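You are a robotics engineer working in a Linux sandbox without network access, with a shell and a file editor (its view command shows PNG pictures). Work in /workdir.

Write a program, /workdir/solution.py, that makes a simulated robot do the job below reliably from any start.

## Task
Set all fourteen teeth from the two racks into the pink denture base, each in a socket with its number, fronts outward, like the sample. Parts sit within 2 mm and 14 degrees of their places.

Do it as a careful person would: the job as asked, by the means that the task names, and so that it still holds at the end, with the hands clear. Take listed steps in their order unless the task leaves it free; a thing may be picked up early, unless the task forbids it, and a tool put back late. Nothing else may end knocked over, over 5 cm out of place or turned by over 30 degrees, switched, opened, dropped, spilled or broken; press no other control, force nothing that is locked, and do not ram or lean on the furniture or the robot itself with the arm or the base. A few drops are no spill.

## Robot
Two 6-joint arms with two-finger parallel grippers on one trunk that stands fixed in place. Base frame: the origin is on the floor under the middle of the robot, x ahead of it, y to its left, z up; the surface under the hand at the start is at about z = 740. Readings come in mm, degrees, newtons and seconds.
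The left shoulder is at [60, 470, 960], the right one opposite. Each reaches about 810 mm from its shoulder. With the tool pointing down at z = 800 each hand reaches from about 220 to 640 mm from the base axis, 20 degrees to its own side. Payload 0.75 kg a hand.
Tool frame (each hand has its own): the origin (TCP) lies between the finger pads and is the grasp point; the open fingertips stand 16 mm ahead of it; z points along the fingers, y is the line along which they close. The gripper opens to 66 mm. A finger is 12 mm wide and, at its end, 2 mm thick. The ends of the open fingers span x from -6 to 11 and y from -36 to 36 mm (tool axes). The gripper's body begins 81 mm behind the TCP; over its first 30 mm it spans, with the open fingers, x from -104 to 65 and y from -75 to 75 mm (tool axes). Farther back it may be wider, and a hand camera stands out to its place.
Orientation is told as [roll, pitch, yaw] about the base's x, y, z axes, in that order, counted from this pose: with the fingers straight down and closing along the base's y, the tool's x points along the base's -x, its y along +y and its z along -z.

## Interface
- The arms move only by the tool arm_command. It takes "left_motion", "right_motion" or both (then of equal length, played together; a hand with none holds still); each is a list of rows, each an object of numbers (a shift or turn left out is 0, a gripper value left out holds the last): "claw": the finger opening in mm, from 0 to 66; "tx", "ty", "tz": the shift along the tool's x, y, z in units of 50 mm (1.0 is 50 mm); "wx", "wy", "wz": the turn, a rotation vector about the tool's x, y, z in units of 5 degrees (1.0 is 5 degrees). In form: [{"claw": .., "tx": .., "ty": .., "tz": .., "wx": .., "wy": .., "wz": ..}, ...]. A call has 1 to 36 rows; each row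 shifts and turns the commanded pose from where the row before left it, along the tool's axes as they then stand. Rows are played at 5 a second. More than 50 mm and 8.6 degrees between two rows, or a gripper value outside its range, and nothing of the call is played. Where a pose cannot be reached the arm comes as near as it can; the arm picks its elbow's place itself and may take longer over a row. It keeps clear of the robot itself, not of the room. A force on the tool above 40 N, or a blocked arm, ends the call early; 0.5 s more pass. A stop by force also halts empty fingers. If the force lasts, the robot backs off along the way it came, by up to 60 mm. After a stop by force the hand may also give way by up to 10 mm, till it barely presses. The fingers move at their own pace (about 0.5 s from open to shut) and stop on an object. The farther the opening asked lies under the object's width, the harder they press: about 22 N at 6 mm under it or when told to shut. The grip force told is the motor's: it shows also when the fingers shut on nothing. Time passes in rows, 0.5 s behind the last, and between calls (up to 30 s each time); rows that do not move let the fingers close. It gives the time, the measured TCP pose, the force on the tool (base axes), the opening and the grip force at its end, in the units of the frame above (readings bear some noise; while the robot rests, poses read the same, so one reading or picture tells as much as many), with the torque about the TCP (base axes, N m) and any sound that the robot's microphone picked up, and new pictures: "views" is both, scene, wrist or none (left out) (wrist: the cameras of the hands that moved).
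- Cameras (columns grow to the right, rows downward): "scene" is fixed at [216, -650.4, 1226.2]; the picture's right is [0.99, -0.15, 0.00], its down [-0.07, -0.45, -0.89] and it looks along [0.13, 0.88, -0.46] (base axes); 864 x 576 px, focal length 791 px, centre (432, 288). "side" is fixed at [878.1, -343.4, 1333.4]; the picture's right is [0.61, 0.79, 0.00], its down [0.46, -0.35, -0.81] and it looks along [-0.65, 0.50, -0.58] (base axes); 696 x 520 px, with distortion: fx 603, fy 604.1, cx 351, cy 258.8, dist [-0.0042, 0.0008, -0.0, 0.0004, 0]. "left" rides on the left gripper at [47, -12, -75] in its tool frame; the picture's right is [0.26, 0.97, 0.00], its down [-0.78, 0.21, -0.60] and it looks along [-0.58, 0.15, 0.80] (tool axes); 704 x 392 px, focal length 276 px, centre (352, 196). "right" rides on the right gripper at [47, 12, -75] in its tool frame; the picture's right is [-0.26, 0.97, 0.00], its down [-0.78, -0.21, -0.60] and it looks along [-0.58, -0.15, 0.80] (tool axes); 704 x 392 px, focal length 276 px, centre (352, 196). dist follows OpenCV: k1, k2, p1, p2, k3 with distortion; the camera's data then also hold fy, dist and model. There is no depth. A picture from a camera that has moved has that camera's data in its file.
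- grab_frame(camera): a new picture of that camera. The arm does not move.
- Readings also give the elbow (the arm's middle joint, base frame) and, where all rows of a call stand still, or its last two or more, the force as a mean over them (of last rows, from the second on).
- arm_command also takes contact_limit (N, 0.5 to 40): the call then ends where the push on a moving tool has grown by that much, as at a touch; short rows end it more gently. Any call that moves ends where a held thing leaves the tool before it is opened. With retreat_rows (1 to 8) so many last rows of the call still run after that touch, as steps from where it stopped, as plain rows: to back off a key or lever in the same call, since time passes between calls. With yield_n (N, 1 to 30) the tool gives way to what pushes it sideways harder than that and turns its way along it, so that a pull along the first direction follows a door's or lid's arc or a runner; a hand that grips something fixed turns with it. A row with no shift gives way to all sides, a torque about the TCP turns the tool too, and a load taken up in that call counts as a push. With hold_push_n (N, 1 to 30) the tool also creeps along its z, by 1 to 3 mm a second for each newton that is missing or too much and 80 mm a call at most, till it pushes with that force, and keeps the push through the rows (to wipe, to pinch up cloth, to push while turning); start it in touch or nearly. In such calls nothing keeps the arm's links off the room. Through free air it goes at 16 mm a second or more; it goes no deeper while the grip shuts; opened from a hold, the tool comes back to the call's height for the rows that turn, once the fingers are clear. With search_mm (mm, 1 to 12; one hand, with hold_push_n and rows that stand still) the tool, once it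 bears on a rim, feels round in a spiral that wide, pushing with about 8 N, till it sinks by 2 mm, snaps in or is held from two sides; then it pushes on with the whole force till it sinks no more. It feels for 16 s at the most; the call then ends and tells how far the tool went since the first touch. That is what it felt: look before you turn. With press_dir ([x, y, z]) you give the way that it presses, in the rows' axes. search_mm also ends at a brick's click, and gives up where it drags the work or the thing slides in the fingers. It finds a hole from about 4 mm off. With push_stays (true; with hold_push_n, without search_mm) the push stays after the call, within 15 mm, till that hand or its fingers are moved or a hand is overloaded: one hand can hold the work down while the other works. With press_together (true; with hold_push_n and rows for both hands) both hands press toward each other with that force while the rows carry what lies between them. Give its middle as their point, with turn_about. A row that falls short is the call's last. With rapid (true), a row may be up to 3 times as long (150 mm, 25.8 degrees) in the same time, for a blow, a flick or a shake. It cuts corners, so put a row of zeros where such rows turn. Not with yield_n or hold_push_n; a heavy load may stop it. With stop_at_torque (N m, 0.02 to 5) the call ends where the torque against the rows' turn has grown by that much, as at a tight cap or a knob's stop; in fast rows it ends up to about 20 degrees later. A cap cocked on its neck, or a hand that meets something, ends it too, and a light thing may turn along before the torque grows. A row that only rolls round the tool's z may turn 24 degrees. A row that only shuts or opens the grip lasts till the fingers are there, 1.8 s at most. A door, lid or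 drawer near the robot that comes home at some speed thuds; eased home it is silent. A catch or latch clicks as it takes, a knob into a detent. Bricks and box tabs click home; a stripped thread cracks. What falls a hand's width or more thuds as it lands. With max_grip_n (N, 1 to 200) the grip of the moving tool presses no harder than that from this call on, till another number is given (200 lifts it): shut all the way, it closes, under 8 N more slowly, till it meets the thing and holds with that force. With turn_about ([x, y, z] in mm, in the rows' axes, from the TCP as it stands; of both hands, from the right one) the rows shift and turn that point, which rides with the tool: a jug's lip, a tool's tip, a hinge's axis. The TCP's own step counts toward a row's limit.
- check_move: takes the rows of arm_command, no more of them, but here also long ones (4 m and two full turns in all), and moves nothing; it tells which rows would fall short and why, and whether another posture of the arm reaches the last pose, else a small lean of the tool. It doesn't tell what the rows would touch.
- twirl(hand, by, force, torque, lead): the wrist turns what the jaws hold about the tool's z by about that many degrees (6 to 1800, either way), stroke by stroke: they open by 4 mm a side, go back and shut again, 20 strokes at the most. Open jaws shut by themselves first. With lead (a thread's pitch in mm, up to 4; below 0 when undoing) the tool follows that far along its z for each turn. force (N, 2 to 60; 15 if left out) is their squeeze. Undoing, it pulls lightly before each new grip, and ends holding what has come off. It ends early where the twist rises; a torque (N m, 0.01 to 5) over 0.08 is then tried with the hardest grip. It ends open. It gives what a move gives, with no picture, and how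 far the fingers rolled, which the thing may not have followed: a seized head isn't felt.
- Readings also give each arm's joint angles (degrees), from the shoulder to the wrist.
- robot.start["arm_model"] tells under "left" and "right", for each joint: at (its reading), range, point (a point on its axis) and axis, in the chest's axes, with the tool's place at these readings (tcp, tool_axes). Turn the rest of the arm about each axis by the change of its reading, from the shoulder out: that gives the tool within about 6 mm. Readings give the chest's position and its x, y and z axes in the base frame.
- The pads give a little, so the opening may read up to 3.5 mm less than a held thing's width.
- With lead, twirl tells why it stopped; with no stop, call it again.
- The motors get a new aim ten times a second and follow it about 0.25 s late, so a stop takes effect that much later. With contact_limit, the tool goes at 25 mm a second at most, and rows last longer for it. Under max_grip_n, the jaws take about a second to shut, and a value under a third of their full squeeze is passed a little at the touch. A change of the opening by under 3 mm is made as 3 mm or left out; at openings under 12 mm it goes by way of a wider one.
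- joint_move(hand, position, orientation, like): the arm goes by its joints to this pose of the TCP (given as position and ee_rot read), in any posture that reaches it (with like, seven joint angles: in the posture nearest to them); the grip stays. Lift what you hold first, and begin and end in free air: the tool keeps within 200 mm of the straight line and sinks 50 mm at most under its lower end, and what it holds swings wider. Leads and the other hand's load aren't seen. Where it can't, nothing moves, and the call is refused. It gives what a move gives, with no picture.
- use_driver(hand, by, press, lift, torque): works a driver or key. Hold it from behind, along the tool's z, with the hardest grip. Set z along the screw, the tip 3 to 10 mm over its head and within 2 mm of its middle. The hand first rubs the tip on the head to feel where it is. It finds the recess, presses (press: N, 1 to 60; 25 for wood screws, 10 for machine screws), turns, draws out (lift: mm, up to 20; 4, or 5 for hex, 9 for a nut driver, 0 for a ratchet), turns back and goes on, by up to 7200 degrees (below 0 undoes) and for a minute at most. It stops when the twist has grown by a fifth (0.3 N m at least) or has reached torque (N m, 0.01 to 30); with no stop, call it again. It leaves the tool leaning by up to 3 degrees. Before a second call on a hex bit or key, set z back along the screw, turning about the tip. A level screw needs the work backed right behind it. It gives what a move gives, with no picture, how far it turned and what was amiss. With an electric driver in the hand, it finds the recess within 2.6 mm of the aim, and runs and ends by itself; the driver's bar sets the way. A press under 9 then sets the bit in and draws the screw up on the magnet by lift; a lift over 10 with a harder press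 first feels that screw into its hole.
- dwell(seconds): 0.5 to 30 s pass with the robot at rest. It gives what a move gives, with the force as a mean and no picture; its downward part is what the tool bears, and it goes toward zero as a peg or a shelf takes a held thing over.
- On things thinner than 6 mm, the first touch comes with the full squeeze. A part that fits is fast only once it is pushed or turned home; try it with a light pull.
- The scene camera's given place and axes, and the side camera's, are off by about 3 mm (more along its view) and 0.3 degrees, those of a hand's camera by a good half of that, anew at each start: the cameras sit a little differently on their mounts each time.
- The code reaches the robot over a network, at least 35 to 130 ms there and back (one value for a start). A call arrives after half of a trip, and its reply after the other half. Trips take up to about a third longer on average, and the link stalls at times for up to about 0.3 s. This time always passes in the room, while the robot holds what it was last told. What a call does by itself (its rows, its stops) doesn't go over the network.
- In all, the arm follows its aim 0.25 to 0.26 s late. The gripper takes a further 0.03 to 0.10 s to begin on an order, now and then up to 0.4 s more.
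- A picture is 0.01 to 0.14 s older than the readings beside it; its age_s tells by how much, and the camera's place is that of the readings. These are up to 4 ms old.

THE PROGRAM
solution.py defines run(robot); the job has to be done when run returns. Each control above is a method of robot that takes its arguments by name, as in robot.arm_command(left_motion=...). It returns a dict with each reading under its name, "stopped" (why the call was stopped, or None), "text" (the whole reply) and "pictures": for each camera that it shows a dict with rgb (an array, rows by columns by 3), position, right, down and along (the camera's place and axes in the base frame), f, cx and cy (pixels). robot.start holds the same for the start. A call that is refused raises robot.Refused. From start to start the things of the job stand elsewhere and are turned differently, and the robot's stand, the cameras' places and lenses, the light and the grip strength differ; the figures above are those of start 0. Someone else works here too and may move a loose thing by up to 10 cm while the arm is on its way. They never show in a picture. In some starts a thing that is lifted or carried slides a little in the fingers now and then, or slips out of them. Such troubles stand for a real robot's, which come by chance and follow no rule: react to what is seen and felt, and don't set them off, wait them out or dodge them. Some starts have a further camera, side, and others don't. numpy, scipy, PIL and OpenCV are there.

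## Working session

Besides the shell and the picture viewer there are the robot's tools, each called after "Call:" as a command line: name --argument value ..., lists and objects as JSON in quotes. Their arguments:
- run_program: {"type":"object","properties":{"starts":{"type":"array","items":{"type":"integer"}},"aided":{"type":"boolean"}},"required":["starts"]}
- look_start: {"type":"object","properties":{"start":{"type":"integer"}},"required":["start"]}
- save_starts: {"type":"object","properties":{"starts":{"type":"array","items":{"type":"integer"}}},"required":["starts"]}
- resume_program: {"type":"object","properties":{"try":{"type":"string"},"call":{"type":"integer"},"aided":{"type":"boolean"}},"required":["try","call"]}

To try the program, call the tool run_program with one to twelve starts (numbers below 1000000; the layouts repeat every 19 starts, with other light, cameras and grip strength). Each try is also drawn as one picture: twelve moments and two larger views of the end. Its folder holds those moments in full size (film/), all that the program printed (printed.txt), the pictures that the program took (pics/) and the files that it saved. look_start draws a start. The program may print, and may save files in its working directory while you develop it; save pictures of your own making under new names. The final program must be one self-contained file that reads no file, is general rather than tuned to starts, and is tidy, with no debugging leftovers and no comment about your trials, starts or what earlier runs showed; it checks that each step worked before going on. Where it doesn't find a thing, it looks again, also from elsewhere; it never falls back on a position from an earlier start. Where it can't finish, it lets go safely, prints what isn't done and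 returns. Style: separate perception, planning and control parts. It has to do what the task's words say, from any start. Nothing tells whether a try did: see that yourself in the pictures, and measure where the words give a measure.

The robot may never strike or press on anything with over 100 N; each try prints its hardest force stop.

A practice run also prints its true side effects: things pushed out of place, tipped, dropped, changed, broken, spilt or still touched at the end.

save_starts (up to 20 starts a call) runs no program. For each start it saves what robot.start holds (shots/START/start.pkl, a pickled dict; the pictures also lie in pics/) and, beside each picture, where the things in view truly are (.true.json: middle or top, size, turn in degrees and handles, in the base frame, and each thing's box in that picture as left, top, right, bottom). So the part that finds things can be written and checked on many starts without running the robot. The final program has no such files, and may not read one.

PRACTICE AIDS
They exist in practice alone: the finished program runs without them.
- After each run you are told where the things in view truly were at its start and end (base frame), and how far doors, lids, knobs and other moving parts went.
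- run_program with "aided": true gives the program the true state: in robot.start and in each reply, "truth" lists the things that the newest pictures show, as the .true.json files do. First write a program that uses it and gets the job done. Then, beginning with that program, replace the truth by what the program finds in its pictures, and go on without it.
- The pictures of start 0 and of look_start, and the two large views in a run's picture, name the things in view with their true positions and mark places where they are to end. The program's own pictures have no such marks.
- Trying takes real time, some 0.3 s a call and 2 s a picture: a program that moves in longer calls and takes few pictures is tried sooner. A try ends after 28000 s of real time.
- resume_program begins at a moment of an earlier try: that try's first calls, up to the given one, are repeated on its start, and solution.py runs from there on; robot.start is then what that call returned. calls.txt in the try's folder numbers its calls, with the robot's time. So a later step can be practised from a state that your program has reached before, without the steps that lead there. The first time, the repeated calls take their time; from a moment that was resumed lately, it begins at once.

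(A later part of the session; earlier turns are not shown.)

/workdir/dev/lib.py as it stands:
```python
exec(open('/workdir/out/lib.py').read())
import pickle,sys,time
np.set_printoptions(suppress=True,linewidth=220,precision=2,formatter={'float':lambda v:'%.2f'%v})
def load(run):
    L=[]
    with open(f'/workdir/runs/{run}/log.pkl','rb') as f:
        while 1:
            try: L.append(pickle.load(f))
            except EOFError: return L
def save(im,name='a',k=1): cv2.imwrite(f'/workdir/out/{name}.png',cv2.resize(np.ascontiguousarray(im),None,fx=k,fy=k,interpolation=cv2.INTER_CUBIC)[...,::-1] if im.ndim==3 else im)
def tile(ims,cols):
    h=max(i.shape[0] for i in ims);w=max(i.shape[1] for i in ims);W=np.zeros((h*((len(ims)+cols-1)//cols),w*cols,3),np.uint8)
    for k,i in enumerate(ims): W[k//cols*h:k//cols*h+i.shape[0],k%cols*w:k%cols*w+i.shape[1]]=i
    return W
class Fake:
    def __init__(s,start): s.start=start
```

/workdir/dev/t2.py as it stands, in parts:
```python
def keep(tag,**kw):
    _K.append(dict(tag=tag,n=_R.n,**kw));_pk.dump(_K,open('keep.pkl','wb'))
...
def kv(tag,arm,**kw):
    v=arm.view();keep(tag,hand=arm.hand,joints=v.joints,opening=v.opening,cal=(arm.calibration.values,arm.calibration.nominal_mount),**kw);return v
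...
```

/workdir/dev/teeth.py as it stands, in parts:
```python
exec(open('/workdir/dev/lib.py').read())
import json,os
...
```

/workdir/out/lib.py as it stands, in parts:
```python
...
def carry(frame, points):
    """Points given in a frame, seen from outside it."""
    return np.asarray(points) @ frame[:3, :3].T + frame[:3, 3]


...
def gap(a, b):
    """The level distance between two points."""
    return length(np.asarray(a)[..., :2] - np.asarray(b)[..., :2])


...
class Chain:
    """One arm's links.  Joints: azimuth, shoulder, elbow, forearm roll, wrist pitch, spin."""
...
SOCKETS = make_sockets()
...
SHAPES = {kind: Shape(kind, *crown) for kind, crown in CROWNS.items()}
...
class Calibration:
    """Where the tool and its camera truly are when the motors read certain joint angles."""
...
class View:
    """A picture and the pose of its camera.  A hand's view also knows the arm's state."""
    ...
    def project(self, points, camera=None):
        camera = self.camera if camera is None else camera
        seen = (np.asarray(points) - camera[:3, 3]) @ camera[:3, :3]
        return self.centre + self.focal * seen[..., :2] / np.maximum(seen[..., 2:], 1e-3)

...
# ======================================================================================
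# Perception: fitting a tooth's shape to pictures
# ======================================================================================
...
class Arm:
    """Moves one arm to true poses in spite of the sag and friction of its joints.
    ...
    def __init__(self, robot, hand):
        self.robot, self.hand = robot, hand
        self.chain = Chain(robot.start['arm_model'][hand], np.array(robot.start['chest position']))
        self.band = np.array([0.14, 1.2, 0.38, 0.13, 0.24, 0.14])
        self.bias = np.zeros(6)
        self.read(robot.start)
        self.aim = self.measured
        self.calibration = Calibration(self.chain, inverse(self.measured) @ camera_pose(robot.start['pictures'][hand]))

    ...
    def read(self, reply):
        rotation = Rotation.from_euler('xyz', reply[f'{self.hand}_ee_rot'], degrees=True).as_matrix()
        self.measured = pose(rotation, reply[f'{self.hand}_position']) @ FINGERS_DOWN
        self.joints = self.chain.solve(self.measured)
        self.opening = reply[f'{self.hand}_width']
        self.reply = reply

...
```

```bash
cd /workdir; cat runs/010_start14/out.txt | cut -c1-170
```

```text
#40 t96 base [379.98 5.62 804.00] 98.20845735360447
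#40 t96 ----- molar [537.0, 253.0, 748.0] 9.0
#43 t112 examined molar [529.61 255.63 740.07] 9.2 3 margin 1.75 off [1.14 0.01 -0.52 1.13 0.30 -0.84]
#43 t112 plan left 6 right side False lean 0 w 9.8 cost 0.0 room 7.0
#45 t120 pre [-0.55 0.14 -0.00 0.00 0.00 0.88] 526
#46 t122 glide err [0.89 -0.12 0.51 0.10 -0.00 0.14]
#50 t126 settle True [-0.13 -0.09 -0.40]
#51 t126 at [-0.11 -0.09 -0.00 0.00 0.00 -1.20] 1027
#52 t128 grip 200 8.4 32.6 moved [-0.08 -0.12 -0.10 -0.00 -0.00 -0.00]
#53 t130 lift 8.4
#55 t135 over 8.4
#55 t135 base 140 [0.02 -0.27 0.10 -0.00 -0.01 0.02]
#56 t137 base 177 [0.15 -0.42 0.38 -0.01 -0.01 0.09]
#62 t145 settled True 5 [-0.60 0.25 3.87]
#64 t146 down [0.52 -0.95 -2.68] 8.4 [-1.6, 3.2, -1.8]
#65 t148 deeper [0.28 0.11 -7.77] 8.4
#66 t149 open [0.28 0.21 -7.67] 12.4
#68 t152 ----- molar [526.0, 172.0, 748.0] -4.0
#71 t160 examined molar [518.98 174.14 740.33] -1.9 3 margin 1.79 off [0.12 1.05 0.51 -0.35 0.71 -0.74]
#71 t160 plan left 7 left side True lean -8 w 9.0 cost 1.7 room 7.0
#73 t168 pre [-0.78 -0.26 -0.00 0.00 0.00 0.64] 938
#74 t170 glide err [-0.34 0.27 0.10 -0.06 -0.18 -0.11]
#74 t170 settle True [-0.39 0.28 0.11]
#75 t170 at [-0.29 0.49 -0.00 0.00 0.00 1.76] 835
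#76 t171 grip 200 7.2 33.1 moved [-0.05 -0.30 -0.41 -0.00 0.00 -0.00]
#77 t173 lift 7.2
#79 t177 over 7.2
#79 t177 base 121 [-0.19 0.04 0.15 0.00 -0.01 0.06]
#80 t179 base 57 [-0.16 -0.10 0.13 0.00 -0.01 0.06]
#88 t190 settled True 7 [-0.00 -0.59 3.20]
#90 t191 down [0.04 -0.31 -1.98] 7.2 [5.3, -7.2, 0.1]
#91 t192 deeper [-0.59 0.13 -7.21] 7.2
#92 t194 open [-0.59 0.13 -7.11] 11.2
#94 t197 ----- molar [530.0, 25.0, 748.0] 166.0
#97 t204 examined molar [523.28 28.09 740.58] -11.9 3 margin 1.76 off [-0.66 -0.53 0.08 -0.89 -0.55 1.36]
#97 t204 plan left 7 right side False lean 25 w 9.8 cost 12.3 room 7.0
#99 t213 pre [-0.83 -0.02 -0.00 0.00 0.00 -0.04] 963
#100 t214 glide err [-1.53 -1.08 -2.07 0.28 -0.22 -0.01]
#106 t222 settle False [-0.26 -0.17 -0.81]
#107 t222 at [0.17 0.31 -0.00 0.00 0.00 1.23] 1098
#108 t223 grip 8 9.2 8.2 moved [-0.77 -0.48 0.07 0.22 -0.22 0.11]
#109 t225 lift 9.2
#111 t229 over 9.2
#111 t229 base 44 [0.04 0.91 0.30 0.01 -0.01 -0.17]
#112 t231 base 73 [0.06 1.02 0.22 -0.00 0.00 -0.13]
#121 t242 settled False 8 [-0.19 1.08 2.71]
#123 t244 down [0.66 -0.60 -4.21] 9.2 [-0.2, 0.9, -1.3]
#124 t245 deeper [-0.69 -0.32 -7.64] 9.2
#125 t246 open [0.50 -0.18 -8.06] 13.2
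#127 t249 ----- molar [379.0, -210.0, 748.0] 14.0
#132 t261 examined molar [371.89 -208.63 739.56] 13.8 3 margin 1.88 off [-1.40 0.13 -0.19 0.14 -0.54 -0.77]
#132 t261 plan right 6 left side True lean 0 w 9.0 cost 3.0 room 3.0
#134 t270 pre [-0.09 -1.16 -0.00 0.00 0.00 0.51] 1014
#135 t272 glide err [-0.75 0.01 -0.53 0.11 0.00 -0.01]
#136 t273 settle True [-0.16 0.03 -0.63]
#137 t273 at [-0.04 0.36 -0.00 0.00 0.00 0.07] 1343
#138 t274 grip 8 8.0 7.5 moved [0.25 -0.13 -0.09 -0.00 0.11 0.10]
#139 t276 lift 8.0
#141 t281 over 8.0
#141 t281 base 112 [-0.12 0.05 -0.98 0.00 -0.00 0.29]
#142 t283 base 107 [0.21 0.28 -0.42 -0.00 0.01 0.26]
#151 t294 settled False 8 [0.89 0.58 4.03]
#153 t296 down [-0.31 -0.17 -1.91] 8.0 [1.9, 2.2, 0.3]
#154 t297 deeper [0.47 0.64 -4.27] 8.0
#155 t298 open [0.99 -0.00 -3.89] 12.0
#157 t301 ----- lateral incisor [347.0, 91.0, 748.0] 83.0
#162 t315 examined lateral incisor [339.29 92.81 738.87] 83.3 3 margin 2.89 off [1.44 0.05 -0.25 0.46 -0.21 -0.43]
#162 t315 plan left 2 right side False lean 8 w 4.8 cost 0.7 room 7.0
#164 t323 pre [0.76 -0.46 0.00 0.00 0.00 0.85] 311
#165 t324 glide err [0.46 0.04 2.09 -0.05 0.12 0.08]
#168 t328 settle True [0.43 -0.19 0.06]
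#169 t328 at [-0.45 -0.20 0.00 0.00 0.00 1.34] 267
#170 t330 grip 200 4.0 33.0 moved [-0.34 0.14 -0.36 -0.00 0.00 -0.00]
#171 t331 lift 4.0
#173 t335 over 4.0
#173 t335 base 63 [0.18 0.40 1.04 0.00 -0.03 0.39]
#174 t337 base 107 [0.60 0.13 1.41 -0.01 -0.04 0.18]
#180 t345 settled True 5 [-0.39 0.34 2.88]
#182 t346 down [0.34 0.13 -2.35] 4.0 [1.8, -3.4, 0.4]
#183 t348 deeper [-1.28 2.55 -4.20] 4.0
#184 t349 open [-1.75 2.52 -4.32] 8.4
#186 t352 ----- premolar [556.0, 66.0, 748.0] -95.0
#189 t359 examined premolar [549.32 68.40 740.43] 86.0 3 margin 3.19 off [0.77 -0.58 -0.36 1.26 0.75 -0.53]
#189 t359 plan left 4 left side True lean 25 w 5.9 cost 3.3 room 7.0
#191 t367 pre [0.93 1.17 -0.00 0.00 0.00 0.32] 342
#192 t368 glide err [1.22 0.48 1.63 -0.16 0.11 0.08]
#196 t373 settle True [-0.34 -0.20 0.07]
#197 t373 at [0.09 -0.80 -0.00 0.00 0.00 0.29] 454
#198 t375 grip 200 4.4 31.9 moved [-0.01 -0.20 0.01 0.06 -0.02 -0.09]
#199 t376 lift 4.4
#201 t380 over 4.4
#201 t380 base 46 [0.44 -0.08 0.29 0.01 -0.01 0.05]
#202 t383 base 129 [0.77 0.02 0.53 -0.01 -0.02 -0.02]
#209 t392 settled True 6 [-0.25 -0.67 2.78]
#211 t393 down [0.12 0.43 -1.00] 4.4 [-1.2, 1.4, 0.1]
#215 t398 settled True 3 [0.02 -0.63 3.57]
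#217 t400 down [-0.42 0.66 -1.40] 4.4 [-1.2, 2.4, -0.4]
#221 t404 settled True 3 [-0.00 -0.61 2.48]
#223 t406 down [-0.22 0.32 -1.70] 4.4 [1.6, -3.5, -0.7]
#224 t408 deeper [-0.02 -0.74 -6.92] 4.0
#225 t409 open [0.17 -0.57 -7.22] 8.4
#227 t412 ----- lateral incisor [488.0, 50.0, 748.0] 157.0
#230 t420 examined lateral incisor [481.12 52.29 740.36] 153.5 3 margin 2.94 off [1.23 -0.74 0.43 1.37 0.48 -0.15]
#230 t420 plan left 2 left side False lean 16 w 5.0 cost 1.6 room 7.0
#232 t428 pre [0.64 -0.17 -0.00 0.00 0.00 0.48] 250
#233 t430 glide err [2.63 -0.02 2.06 0.20 0.35 0.10]
#237 t435 settle True [-0.03 -0.06 0.50]
#238 t435 at [0.81 -0.31 0.00 0.00 0.00 0.78] 234
#239 t436 grip 8 4.0 29.0 moved [-0.76 -0.24 -0.16 0.08 -0.21 0.02]
#240 t438 lift 4.8
#242 t442 over 4.8
#242 t442 base 101 [0.61 -0.40 1.18 0.01 -0.00 -0.21]
#243 t444 base 111 [0.66 -0.41 0.72 0.01 0.01 -0.21]
#248 t451 settled True 4 [-0.05 -0.58 3.54]
#250 t452 down [0.56 0.34 -1.16] 4.8 [7.9, -7.2, 5.7]
#254 t458 settled True 3 [-0.22 -0.98 3.76]
#256 t459 down [0.78 1.14 -1.12] 4.8 [-6.0, 6.5, -1.0]
#258 t461 settled True 1 [-0.29 -0.58 3.76]
#260 t463 down [0.09 0.93 -1.96] 4.8 [10.2, -8.6, 4.7]
#261 t464 deeper [-1.54 -0.02 -3.44] 4.8
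#262 t466 open [-1.74 -0.24 -3.56] 9.6
#264 t469 ----- premolar [549.0, -21.0, 748.0] -7.0
#269 t482 examined premolar [543.00 -19.09 739.51] -8.6 3 margin 3.41 off [-0.77 -0.03 0.79 -0.07 0.15 0.20]
#269 t482 plan right 4 right side True lean -35 w 5.9 cost 17.7 room 7.0
#271 t491 pre [-0.85 -0.17 -0.00 0.00 0.00 4.00] 308
#272 t493 glide err [-0.95 0.09 0.25 0.01 -0.38 -0.11]
#275 t496 settle True [0.25 0.03 0.34]
#276 t496 at [-0.44 0.73 -0.00 0.00 0.00 -1.78] 664
#277 t498 grip 8 4.4 30.9 moved [-0.36 -0.10 0.15 -0.05 -0.10 -0.09]
#278 t500 lift 4.8
#280 t503 over 4.8
#280 t503 base 143 [-0.77 0.08 1.89 0.02 0.02 -0.68]
#281 t505 base 10 [-0.46 0.22 1.90 0.02 0.02 -0.68]
#285 t511 settled True 3 [-0.07 -0.26 2.33]
#287 t512 down [-0.07 1.24 -3.05] 4.8 [-0.4, 0.4, -1.0]
#288 t514 deeper [0.43 -0.68 -7.19] 4.8
#289 t515 open [0.31 -0.62 -7.29] 9.6
#291 t518 ----- premolar [415.0, -116.0, 748.0] 87.0
#294 t526 examined premolar [407.74 -114.38 738.78] 87.4 3 margin 2.77 off [0.24 0.68 1.13 -0.85 -0.33 -0.30]
#294 t526 plan right 5 left side False lean 0 w 8.2 cost 0.1 room 4.0
#296 t534 pre [0.31 -0.31 -0.00 0.00 0.00 0.78] 316
#297 t536 glide err [0.23 -0.09 1.75 -0.12 0.29 0.02]
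#301 t541 settle True [-0.41 0.22 -0.14]
#302 t541 at [-0.07 0.52 -0.00 0.00 0.00 -0.72] 304
#303 t542 grip 200 6.8 33.1 moved [-0.10 0.10 -0.10 -0.00 0.00 -0.00]
#304 t544 lift 6.8
#306 t548 over 6.8
#306 t548 base 106 [-0.08 -0.58 0.97 -0.00 -0.01 -0.30]
#307 t550 base 112 [-0.34 -0.26 1.15 -0.00 -0.01 -0.26]
#314 t559 settled True 6 [0.93 0.38 2.24]
#316 t560 down [0.01 -0.94 -2.16] 6.8 [2.2, 2.9, -0.1]
#317 t562 deeper [0.80 -0.09 -2.36] 6.8
#318 t563 open [1.16 0.07 -2.37] 10.8
#320 t566 ----- premolar [510.0, -167.0, 748.0] -168.0
#323 t574 examined premolar [503.23 -165.54 739.45] 12.3 3 margin 2.94 off [-0.09 0.89 -1.11 -0.46 -0.35 0.16]
#323 t574 plan right 5 right side True lean -8 w 5.9 cost 6.9 room 2.5
#325 t583 pre [-0.27 -0.36 -0.00 0.00 0.00 -0.67] 526
#326 t585 glide err [0.63 0.32 -0.19 -0.08 0.07 -0.05]
#327 t586 settle True [0.01 0.07 -0.57]
#328 t586 at [-0.24 -0.14 -0.00 0.00 0.00 -0.23] 814
#329 t587 grip 200 4.4 33.2 moved [0.22 -0.47 -0.05 0.12 -0.01 -0.10]
#330 t589 lift 4.4
#332 t595 over 4.4
#332 t595 base 142 [0.60 0.02 1.96 -0.02 0.01 -0.35]
#333 t596 base 83 [0.58 -0.02 1.79 -0.02 0.01 -0.32]
#342 t608 settled False 8 [-0.61 -1.27 3.72]
#344 t610 down [-0.11 -0.03 -2.49] 4.4 [1.6, 4.2, 0.7]
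#345 t610 open [0.40 0.02 -2.24] 8.8
#347 t614 ----- central incisor [497.0, 18.0, 749.0] -25.0
#352 t627 examined central incisor [489.66 20.71 740.75] -22.8 3 margin 1.81 off [0.73 0.12 -0.21 0.51 -0.14 -0.64]
#352 t627 no transfer
#352 t627 ----- central incisor [517.0, -112.0, 749.0] -177.0
#357 t646 examined central incisor [509.90 -110.31 740.24] -177.5 3 margin 2.21 off [-0.50 0.49 0.12 0.07 -0.25 -0.08]
#357 t646 plan right 1 right side True lean 16 w 7.1 cost 4.3 room 3.0
#359 t655 pre [0.06 0.17 0.00 0.00 0.00 0.82] 442
#360 t656 glide err [-0.08 -0.18 -1.58 -0.12 0.10 0.09]
#366 t664 settle False [0.56 -0.64 0.27]
#367 t664 at [0.20 0.43 0.00 0.00 0.00 -0.05] 649
#368 t665 grip 8 5.6 21.4 moved [0.20 -0.07 -0.05 -0.02 0.10 -0.10]
#369 t667 lift 6.4
#371 t671 over 6.0
#371 t671 base 16 [-0.38 0.47 0.40 -0.01 -0.00 -0.05]
#372 t674 base 70 [-0.71 0.49 0.48 -0.01 -0.00 -0.07]
#376 t679 settled True 3 [0.69 -0.48 3.32]
#378 t681 down [-0.57 1.25 -2.11] 6.0 [-2.7, -4.8, -2.1]
#379 t682 open [-0.30 1.28 -1.91] 10.0
#381 t685 ----- canine [473.0, 19.0, 749.0] 3.0
#386 t699 examined canine [466.17 21.49 739.92] 2.9 3 margin 2.17 off [0.48 0.28 -0.42 0.76 0.48 -0.60]
#386 t699 plan left 3 left side True lean 16 w 6.5 cost 7.0 room 2.5
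#388 t707 pre [-0.36 0.32 0.00 0.00 0.00 -1.60] 843
#389 t709 glide err [-0.33 0.55 -1.00 0.05 -0.01 -0.18]
#394 t715 settle True [0.13 0.16 -0.30]
#395 t715 at [0.46 -0.07 0.00 0.00 0.00 -0.62] 652
#396 t716 grip 200 4.8 32.8 moved [-0.10 0.09 -0.27 -0.01 -0.10 0.00]
#397 t718 lift 4.8
#399 t722 over 4.8
#399 t722 base 55 [-0.39 -0.42 0.11 0.01 -0.03 0.52]
#400 t725 base 53 [0.12 -0.17 -0.23 0.02 -0.04 0.51]
#409 t736 settled False 8 [-0.07 -1.15 4.09]
#411 t738 down [0.41 -0.69 3.91] 4.8 [-2.7, 4.5, 0.8]
#413 t740 settled True 1 [0.19 -0.57 3.77]
#415 t741 down [-0.03 0.94 -1.86] 4.8 [-2.8, 4.7, -2.2]
#416 t742 open [2.11 0.58 -2.05] 10.0
#418 t746 ----- canine [476.0, -44.0, 749.0] -29.0
#423 t760 examined canine [468.69 -42.02 739.84] -29.7 3 margin 2.71 off [-1.14 -0.22 -0.87 0.41 -0.27 -0.25]
#423 t760 no transfer
wall 1136 cpu 79
```

View /workdir/runs/010_start0/film.png

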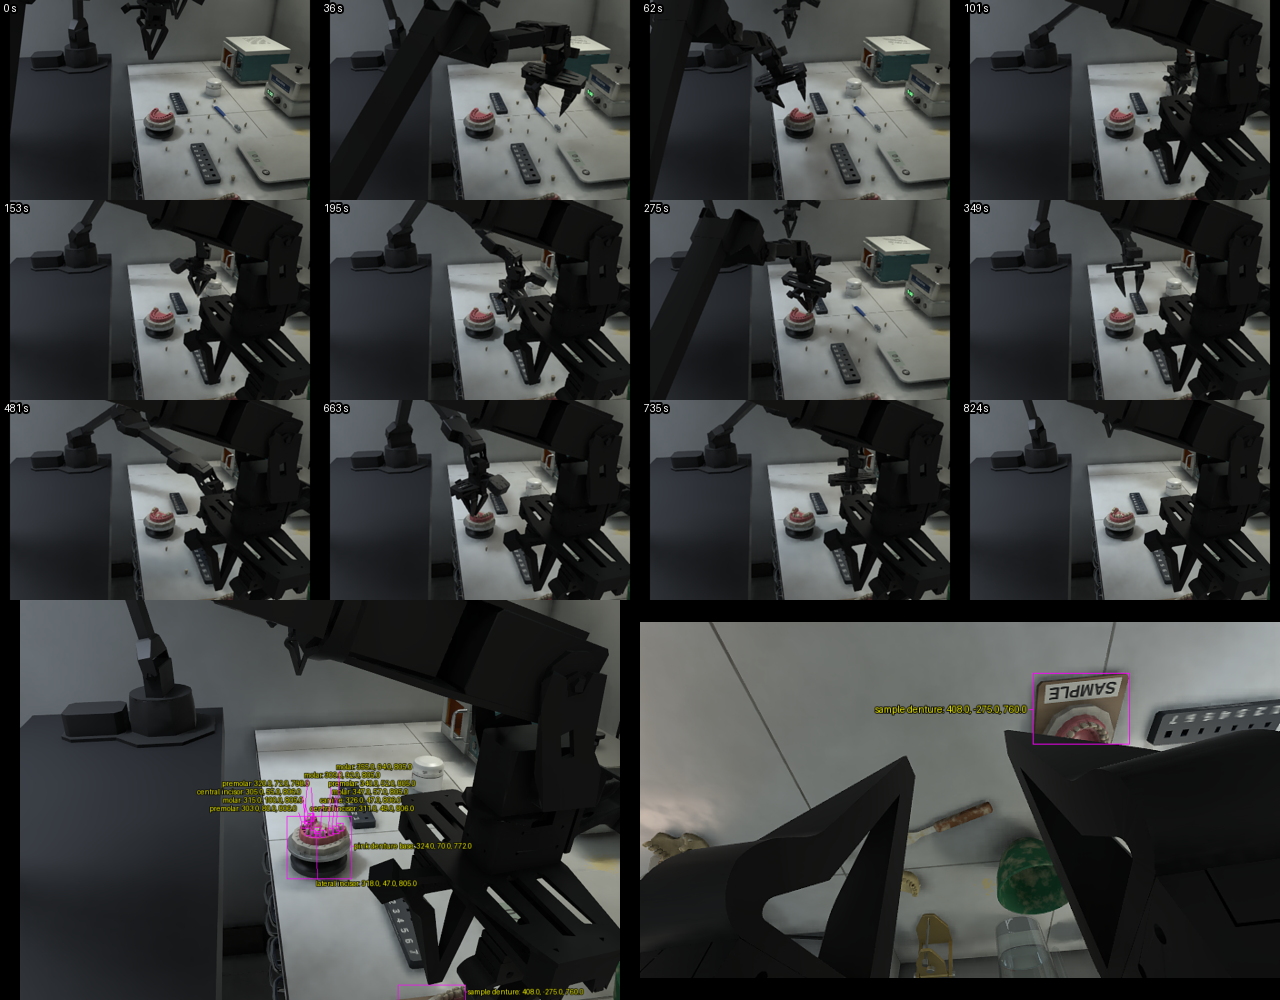

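```bash
cd /workdir; cat > dev/kv.py <<'EOF'
exec(open('/workdir/dev/lib.py').read())
def keeps(run):
    K=pickle.load(open(f'/workdir/runs/{run}/keep.pkl','rb'));L=load(run);st=L[0]
    ch={h:Chain(st['arm_model'][h],np.array(st['chest position'])) for h in('left','right')}
    for k in K:
        if 'hand' in k:
            c=Calibration(ch[k['hand']],k['cal'][1]);c.values=k['cal'][0];k['view']=View(L[k['n']]['pictures'][k['hand']],c,k['joints'],k['opening']);k['rep']=L[k['n']]
    return K
def groups(K):
    G=[];prev=None
    for k in K:
        if k['tag']=='base': continue
        if k['tag']=='examine' and (prev is None or prev['tag']!='examine' or gap(prev['place'],k['place'])>3): G.append([])
        G[-1].append(k);prev=k
    return G
def crop(v,c,w=60,h=60,k=3,text=''):
    im=cv2.getRectSubPix(np.clip(v.colour*190,0,255).astype(np.uint8),(w,h),(float(c[0]),float(c[1])));im=cv2.resize(im,None,fx=k,fy=k,interpolation=cv2.INTER_CUBIC)
    cv2.putText(im,text,(2,10),0,.38,(0,255,0),1);return im
EOF
cat > dev/f1.py <<'EOF'
exec(open('/workdir/dev/kv.py').read())
K=keeps(sys.argv[1]);G=groups(K);ims=[]
for i in eval(sys.argv[2]):
    g=G[i];row=[]
    for tag in 'at grip lift over hover low down open after'.split():
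        x=[k for k in g if k['tag']==tag]
        if not x: row.append(np.zeros((9,9,3),np.uint8));continue
        k=x[-1];v=k['view'];c=v.project(carry(v.tool,[4.3,0,19]))
        if tag=='after': c=v.project(carry(k['base'],next(s for s in SOCKETS if s.name==k['socket']).frame[:3,3]))
        row.append(crop(v,c,56,64,3,'%d %s'%(i,tag)))
    ims+=row
save(tile(ims,9))
EOF
export OMP_NUM_THREADS=1; python3 dev/f1.py 010_start0 "range(7)"; cp out/a.png out/b.png;  python3 dev/f1.py 010_start0 "range(7,14)"
```

```text
(no output)
```

View /workdir/out/b.png

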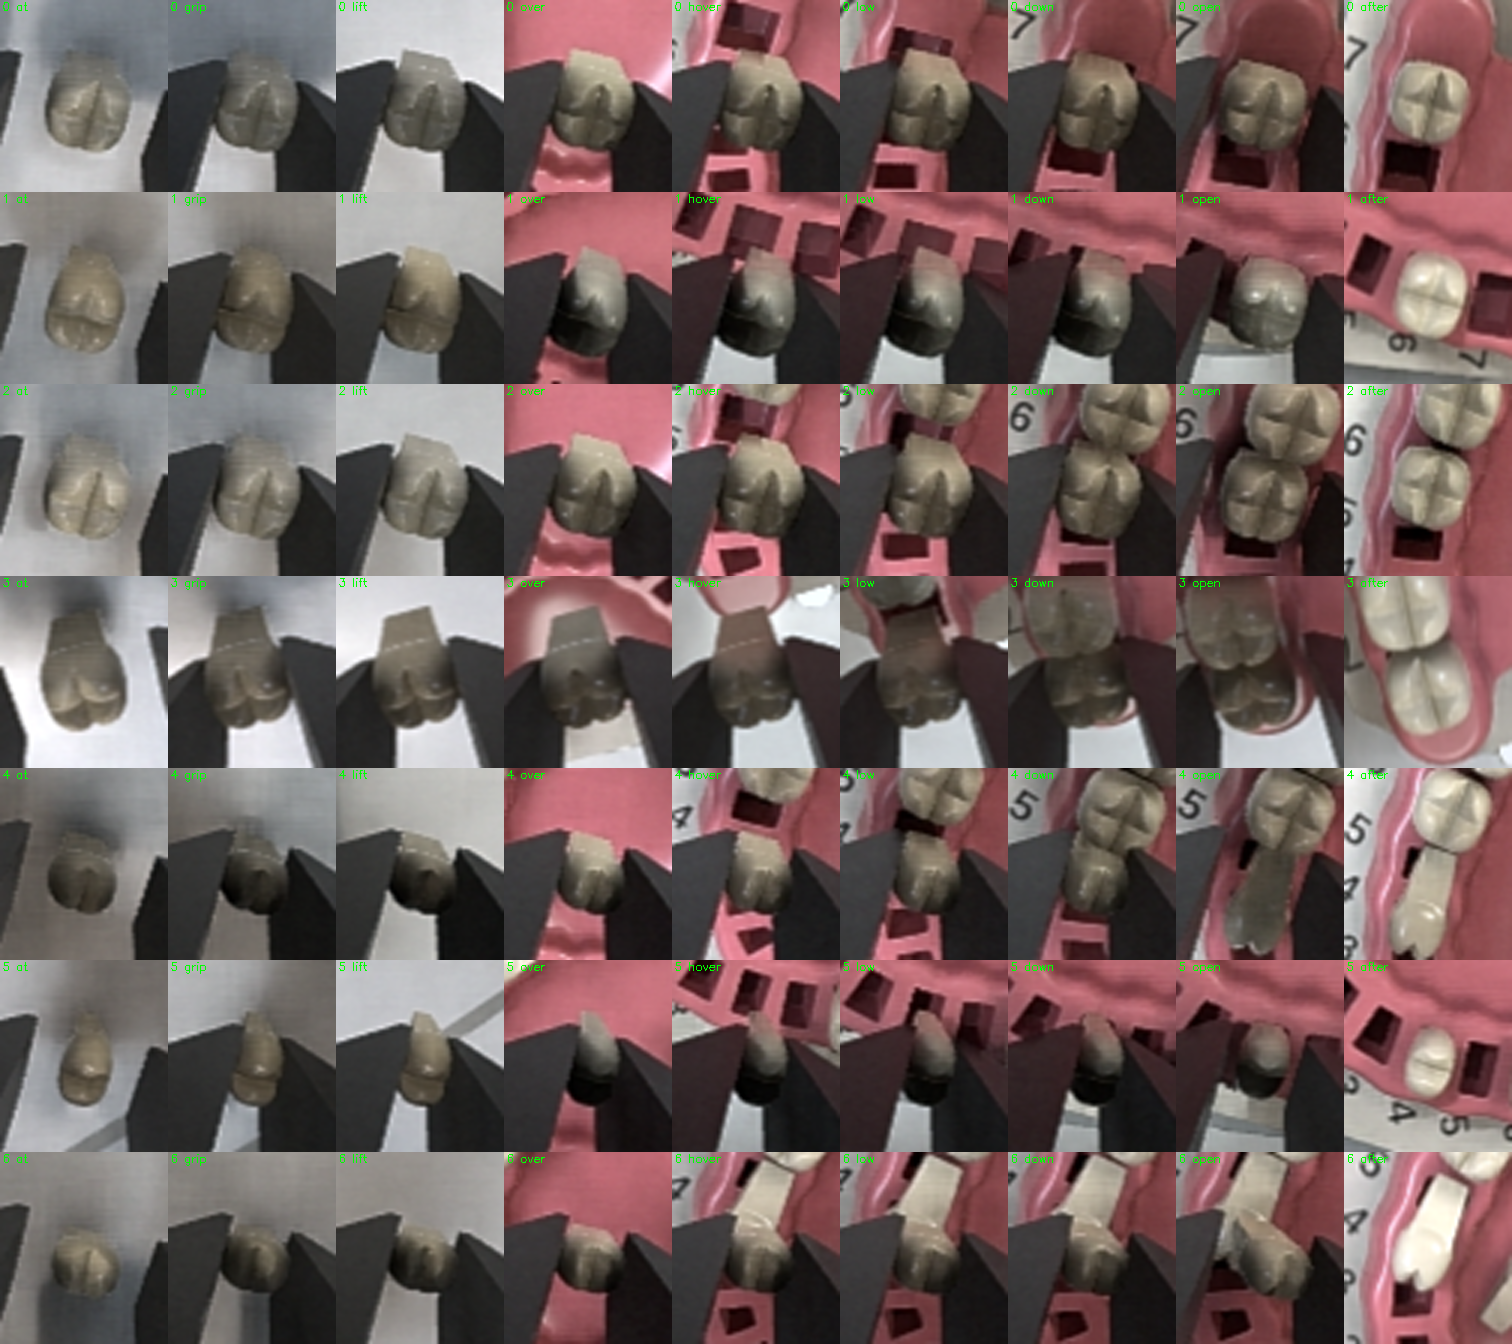

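View /workdir/out/a.png

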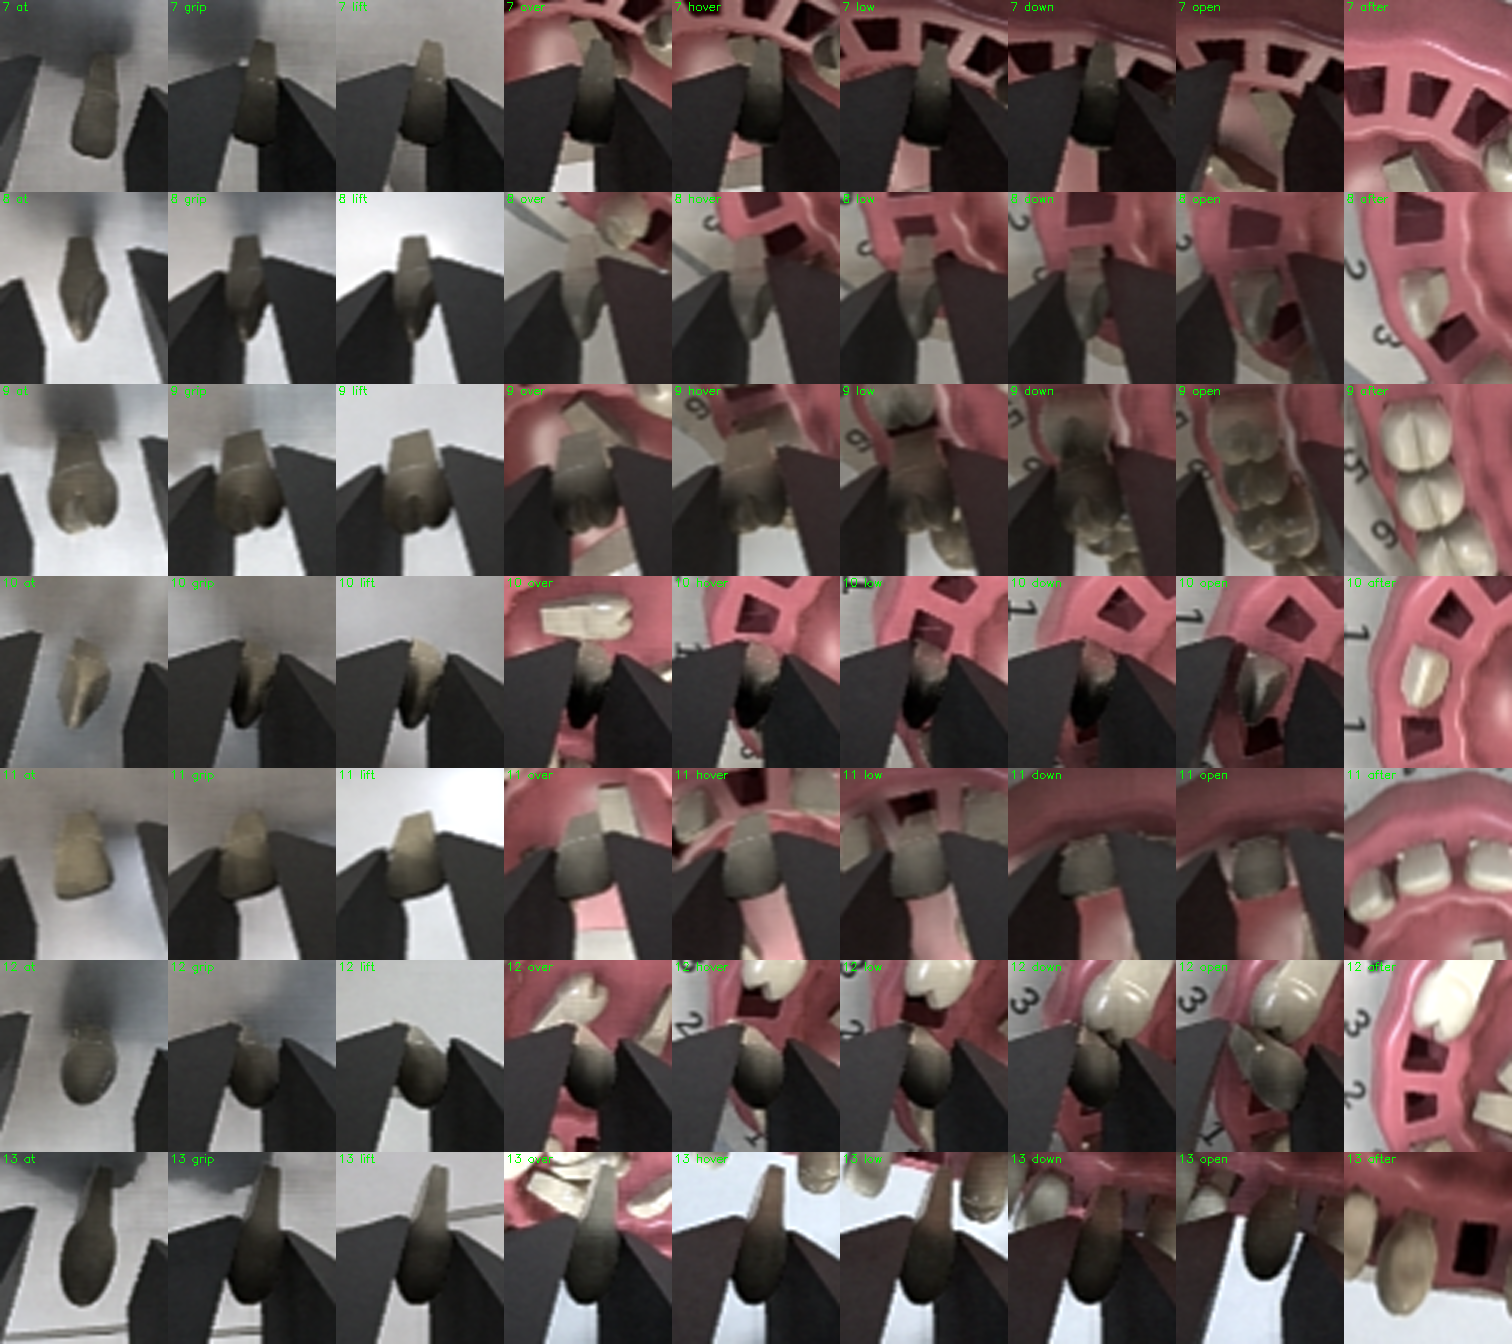

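```bash
cd /workdir; export OMP_NUM_THREADS=1; python3 dev/f1.py 010_start14 "[2,4,5,6,7,8,9]" && python3 - <<'EOF'
import cv2
a=cv2.imread('/workdir/out/a.png');print(a.shape)
EOF
```

```text
(1344, 1512, 3)
```

View /workdir/out/a.png

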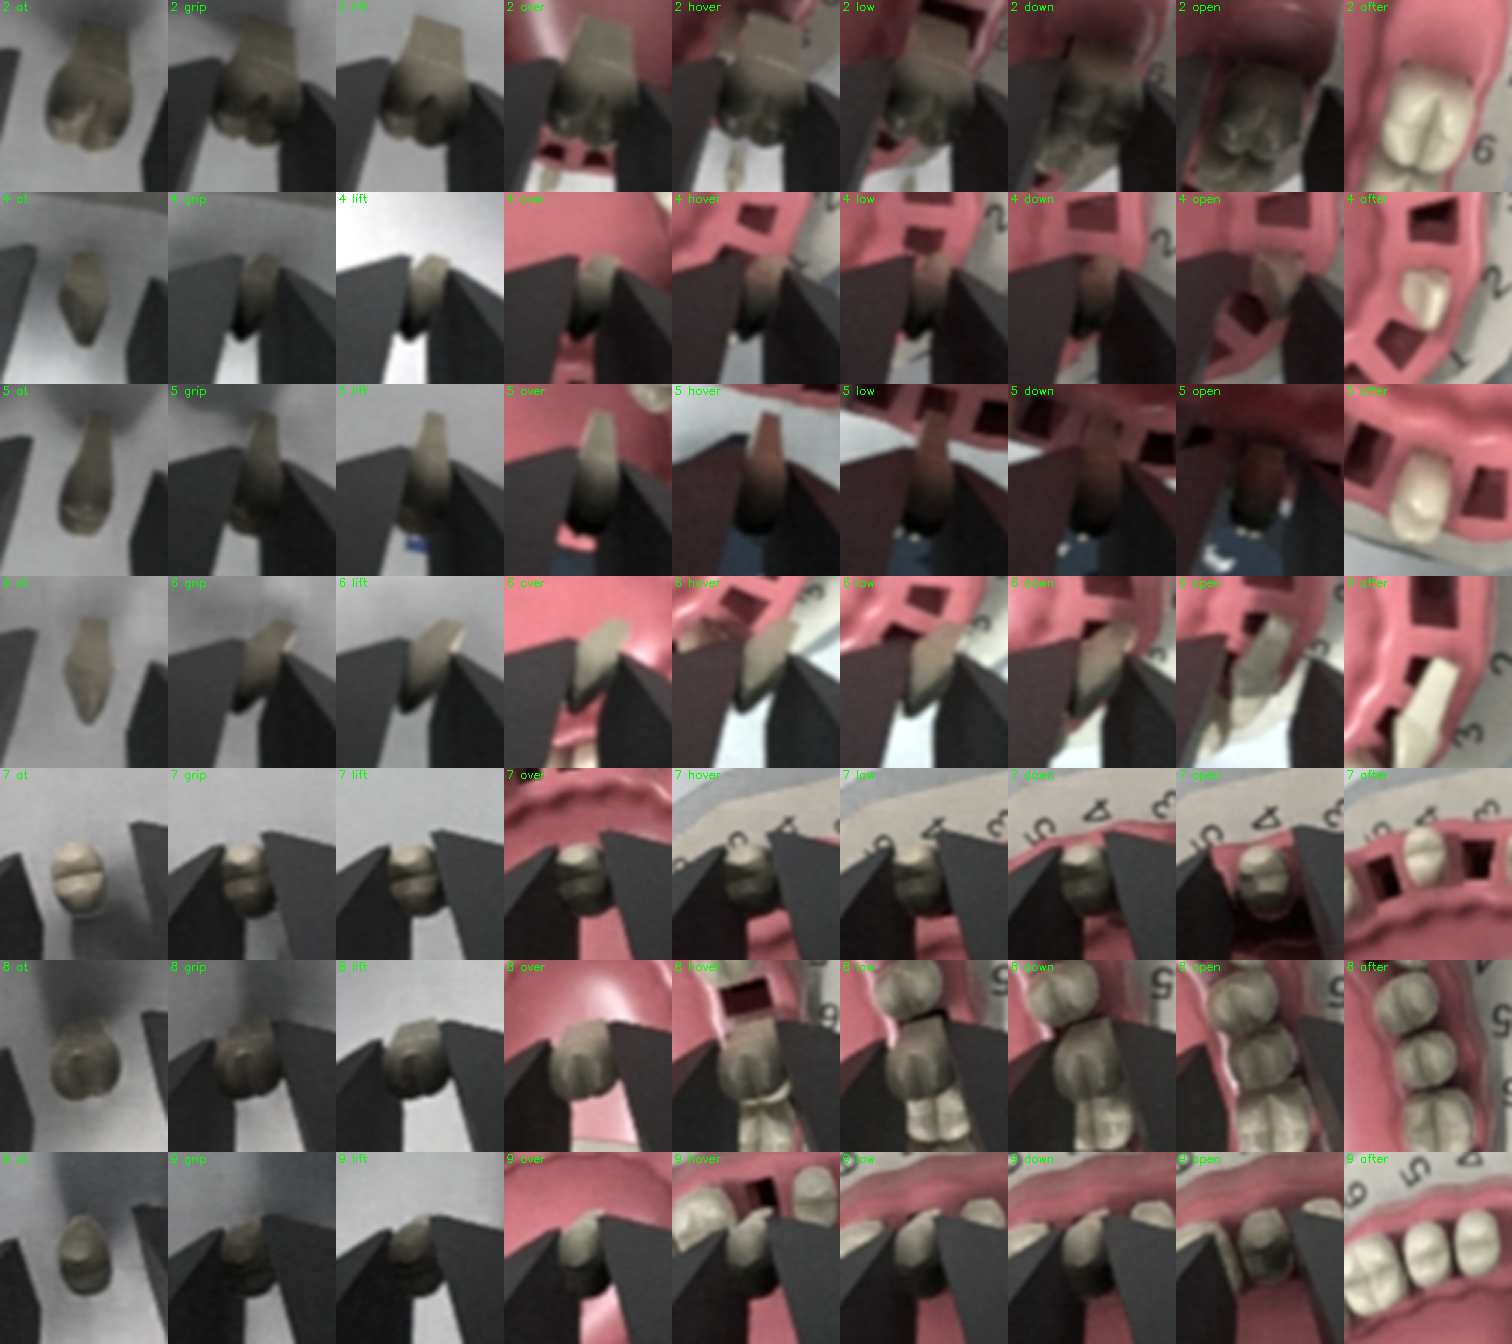

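```bash
cd /workdir; cat > dev/f2.py <<'EOF'
exec(open('/workdir/dev/lib.py').read())
st=pickle.load(open('shots/0/start.pkl','rb'));arms=[Arm(Fake(st),h) for h in('left','right')];c=arms[0].chain
print(c.shoulder,c.upper,c.fore,c.hand,st['arm_model']['left']['range'])
for z in (768,830,860):
  for e in (5,10,15,20,24,30,40):
    R=np.sqrt(c.upper**2+c.fore**2+2*c.upper*c.fore*np.cos(np.radians(e)));print(z,e,'%.0f'%np.sqrt(R*R-(z+c.hand-960)**2),end=' | ')
  print()
lay=pickle.load(open('out/lay.pkl','rb'))
for l in range(19):
    st=pickle.load(open(f'shots/{l}/start.pkl','rb'));A=[Arm(Fake(st),h) for h in('left','right')]
    b=next(t for t in lay[l] if 'base' in t['name']);T=[t for t in lay[l] if t['name'] in SHAPES]
    print(l,[np.round(a.chain.shoulder).tolist() for a in A][0],'base',['%.0f'%gap(a.chain.shoulder,b['centre']) for a in A],'teeth',sorted(int(min(gap(a.chain.shoulder,t['centre']) for a in A)) for t in T))
EOF
python3 dev/f2.py
```

```text
[60.10 469.90 959.90] 305.85470406714364 300.07973940271273 199.81013487808872 [[-175.0, 175.0], [-104.0, 70.0], [0.0, 0.0], [2.0, 178.0], [-175.0, 175.0], [-105.0, 126.0], [-175.0, 175.0]]
768 5 605 | 768 10 604 | 768 15 601 | 768 20 597 | 768 24 593 | 768 30 585 | 768 40 569 | 
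830 5 601 | 830 10 600 | 830 15 597 | 830 20 593 | 830 24 589 | 830 30 581 | 830 40 565 | 
860 5 597 | 860 10 595 | 860 15 592 | 860 20 588 | 860 24 584 | 860 30 577 | 860 40 561 | 
0 [60.0, 470.0, 960.0] base ['479', '601'] teeth [410, 439, 453, 494, 509, 511, 514, 544, 552, 553, 561, 597, 645, 685]
1 [60.0, 470.0, 960.0] base ['539', '688'] teeth [359, 428, 447, 481, 482, 507, 518, 527, 543, 566, 595, 625, 645]
2 [60.0, 470.0, 960.0] base ['513', '618'] teeth [408, 423, 427, 449, 509, 514, 529, 570, 571, 591, 603, 615, 636, 688]
3 [60.0, 470.0, 960.0] base ['495', '949'] teeth [390, 448, 496, 535, 540, 567, 571, 585, 586, 599, 612, 658, 692, 693]
4 [60.0, 470.0, 960.0] base ['623', '632'] teeth [397, 418, 437, 442, 493, 504, 510, 517, 518, 554, 556, 564, 577, 613]
5 [60.0, 470.0, 960.0] base ['608', '605'] teeth [370, 430, 454, 473, 496, 526, 542, 555, 566, 598, 622, 659, 688, 691]
6 [60.0, 470.0, 960.0] base ['485', '594'] teeth [314, 384, 409, 418, 478, 486, 509, 528, 563, 578, 598, 599, 611, 674]
7 [60.0, 470.0, 960.0] base ['530', '617'] teeth [355, 414, 424, 431, 435, 459, 484, 496, 500, 535, 570, 585, 592, 622]
8 [60.0, 470.0, 960.0] base ['610', '639'] teeth [405, 412, 429, 450, 492, 492, 502, 506, 512, 513, 514, 516, 539, 564]
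9 [60.0, 470.0, 960.0] base ['636', '682'] teeth [427, 446, 505, 505, 508, 508, 511, 513, 544, 551, 564, 573, 598]
10 [60.0, 470.0, 960.0] base ['552', '605'] teeth [406, 463, 486, 520, 532, 561, 572, 575, 597, 606, 607, 609, 659, 671]
11 [60.0, 470.0, 960.0] base ['620', '644'] teeth [446, 507, 519, 525, 534, 536, 537, 550, 560, 572, 597, 614, 640, 682]
12 [60.0, 470.0, 960.0] base ['641', '662'] teeth [383, 420, 468, 471, 503, 518, 537, 547, 553, 564, 623, 631, 653, 701]
13 [60.0, 470.0, 960.0] base ['539', '673'] teeth [328, 383, 405, 413, 416, 461, 471, 473, 490, 521, 535, 569, 606, 647]
14 [60.0, 470.0, 960.0] base ['570', '576'] teeth [411, 475, 501, 524, 542, 553, 580, 595, 599, 611, 628, 639, 647, 663]
15 [60.0, 470.0, 960.0] base ['505', '647'] teeth [249, 358, 367, 408, 483, 483, 503, 515, 556, 577, 592, 615, 628, 641]
16 [60.0, 470.0, 960.0] base ['541', '639'] teeth [352, 365, 394, 424, 445, 453, 471, 484, 520, 553, 563, 589, 630, 688]
17 [60.0, 470.0, 960.0] base ['626', '734'] teeth [418, 422, 426, 463, 501, 504, 518, 530, 530, 561, 609, 697, 700]
18 [60.0, 470.0, 960.0] base ['562', '579'] teeth [388, 393, 415, 419, 443, 443, 489, 508, 516, 520, 544, 553, 597, 625]
```

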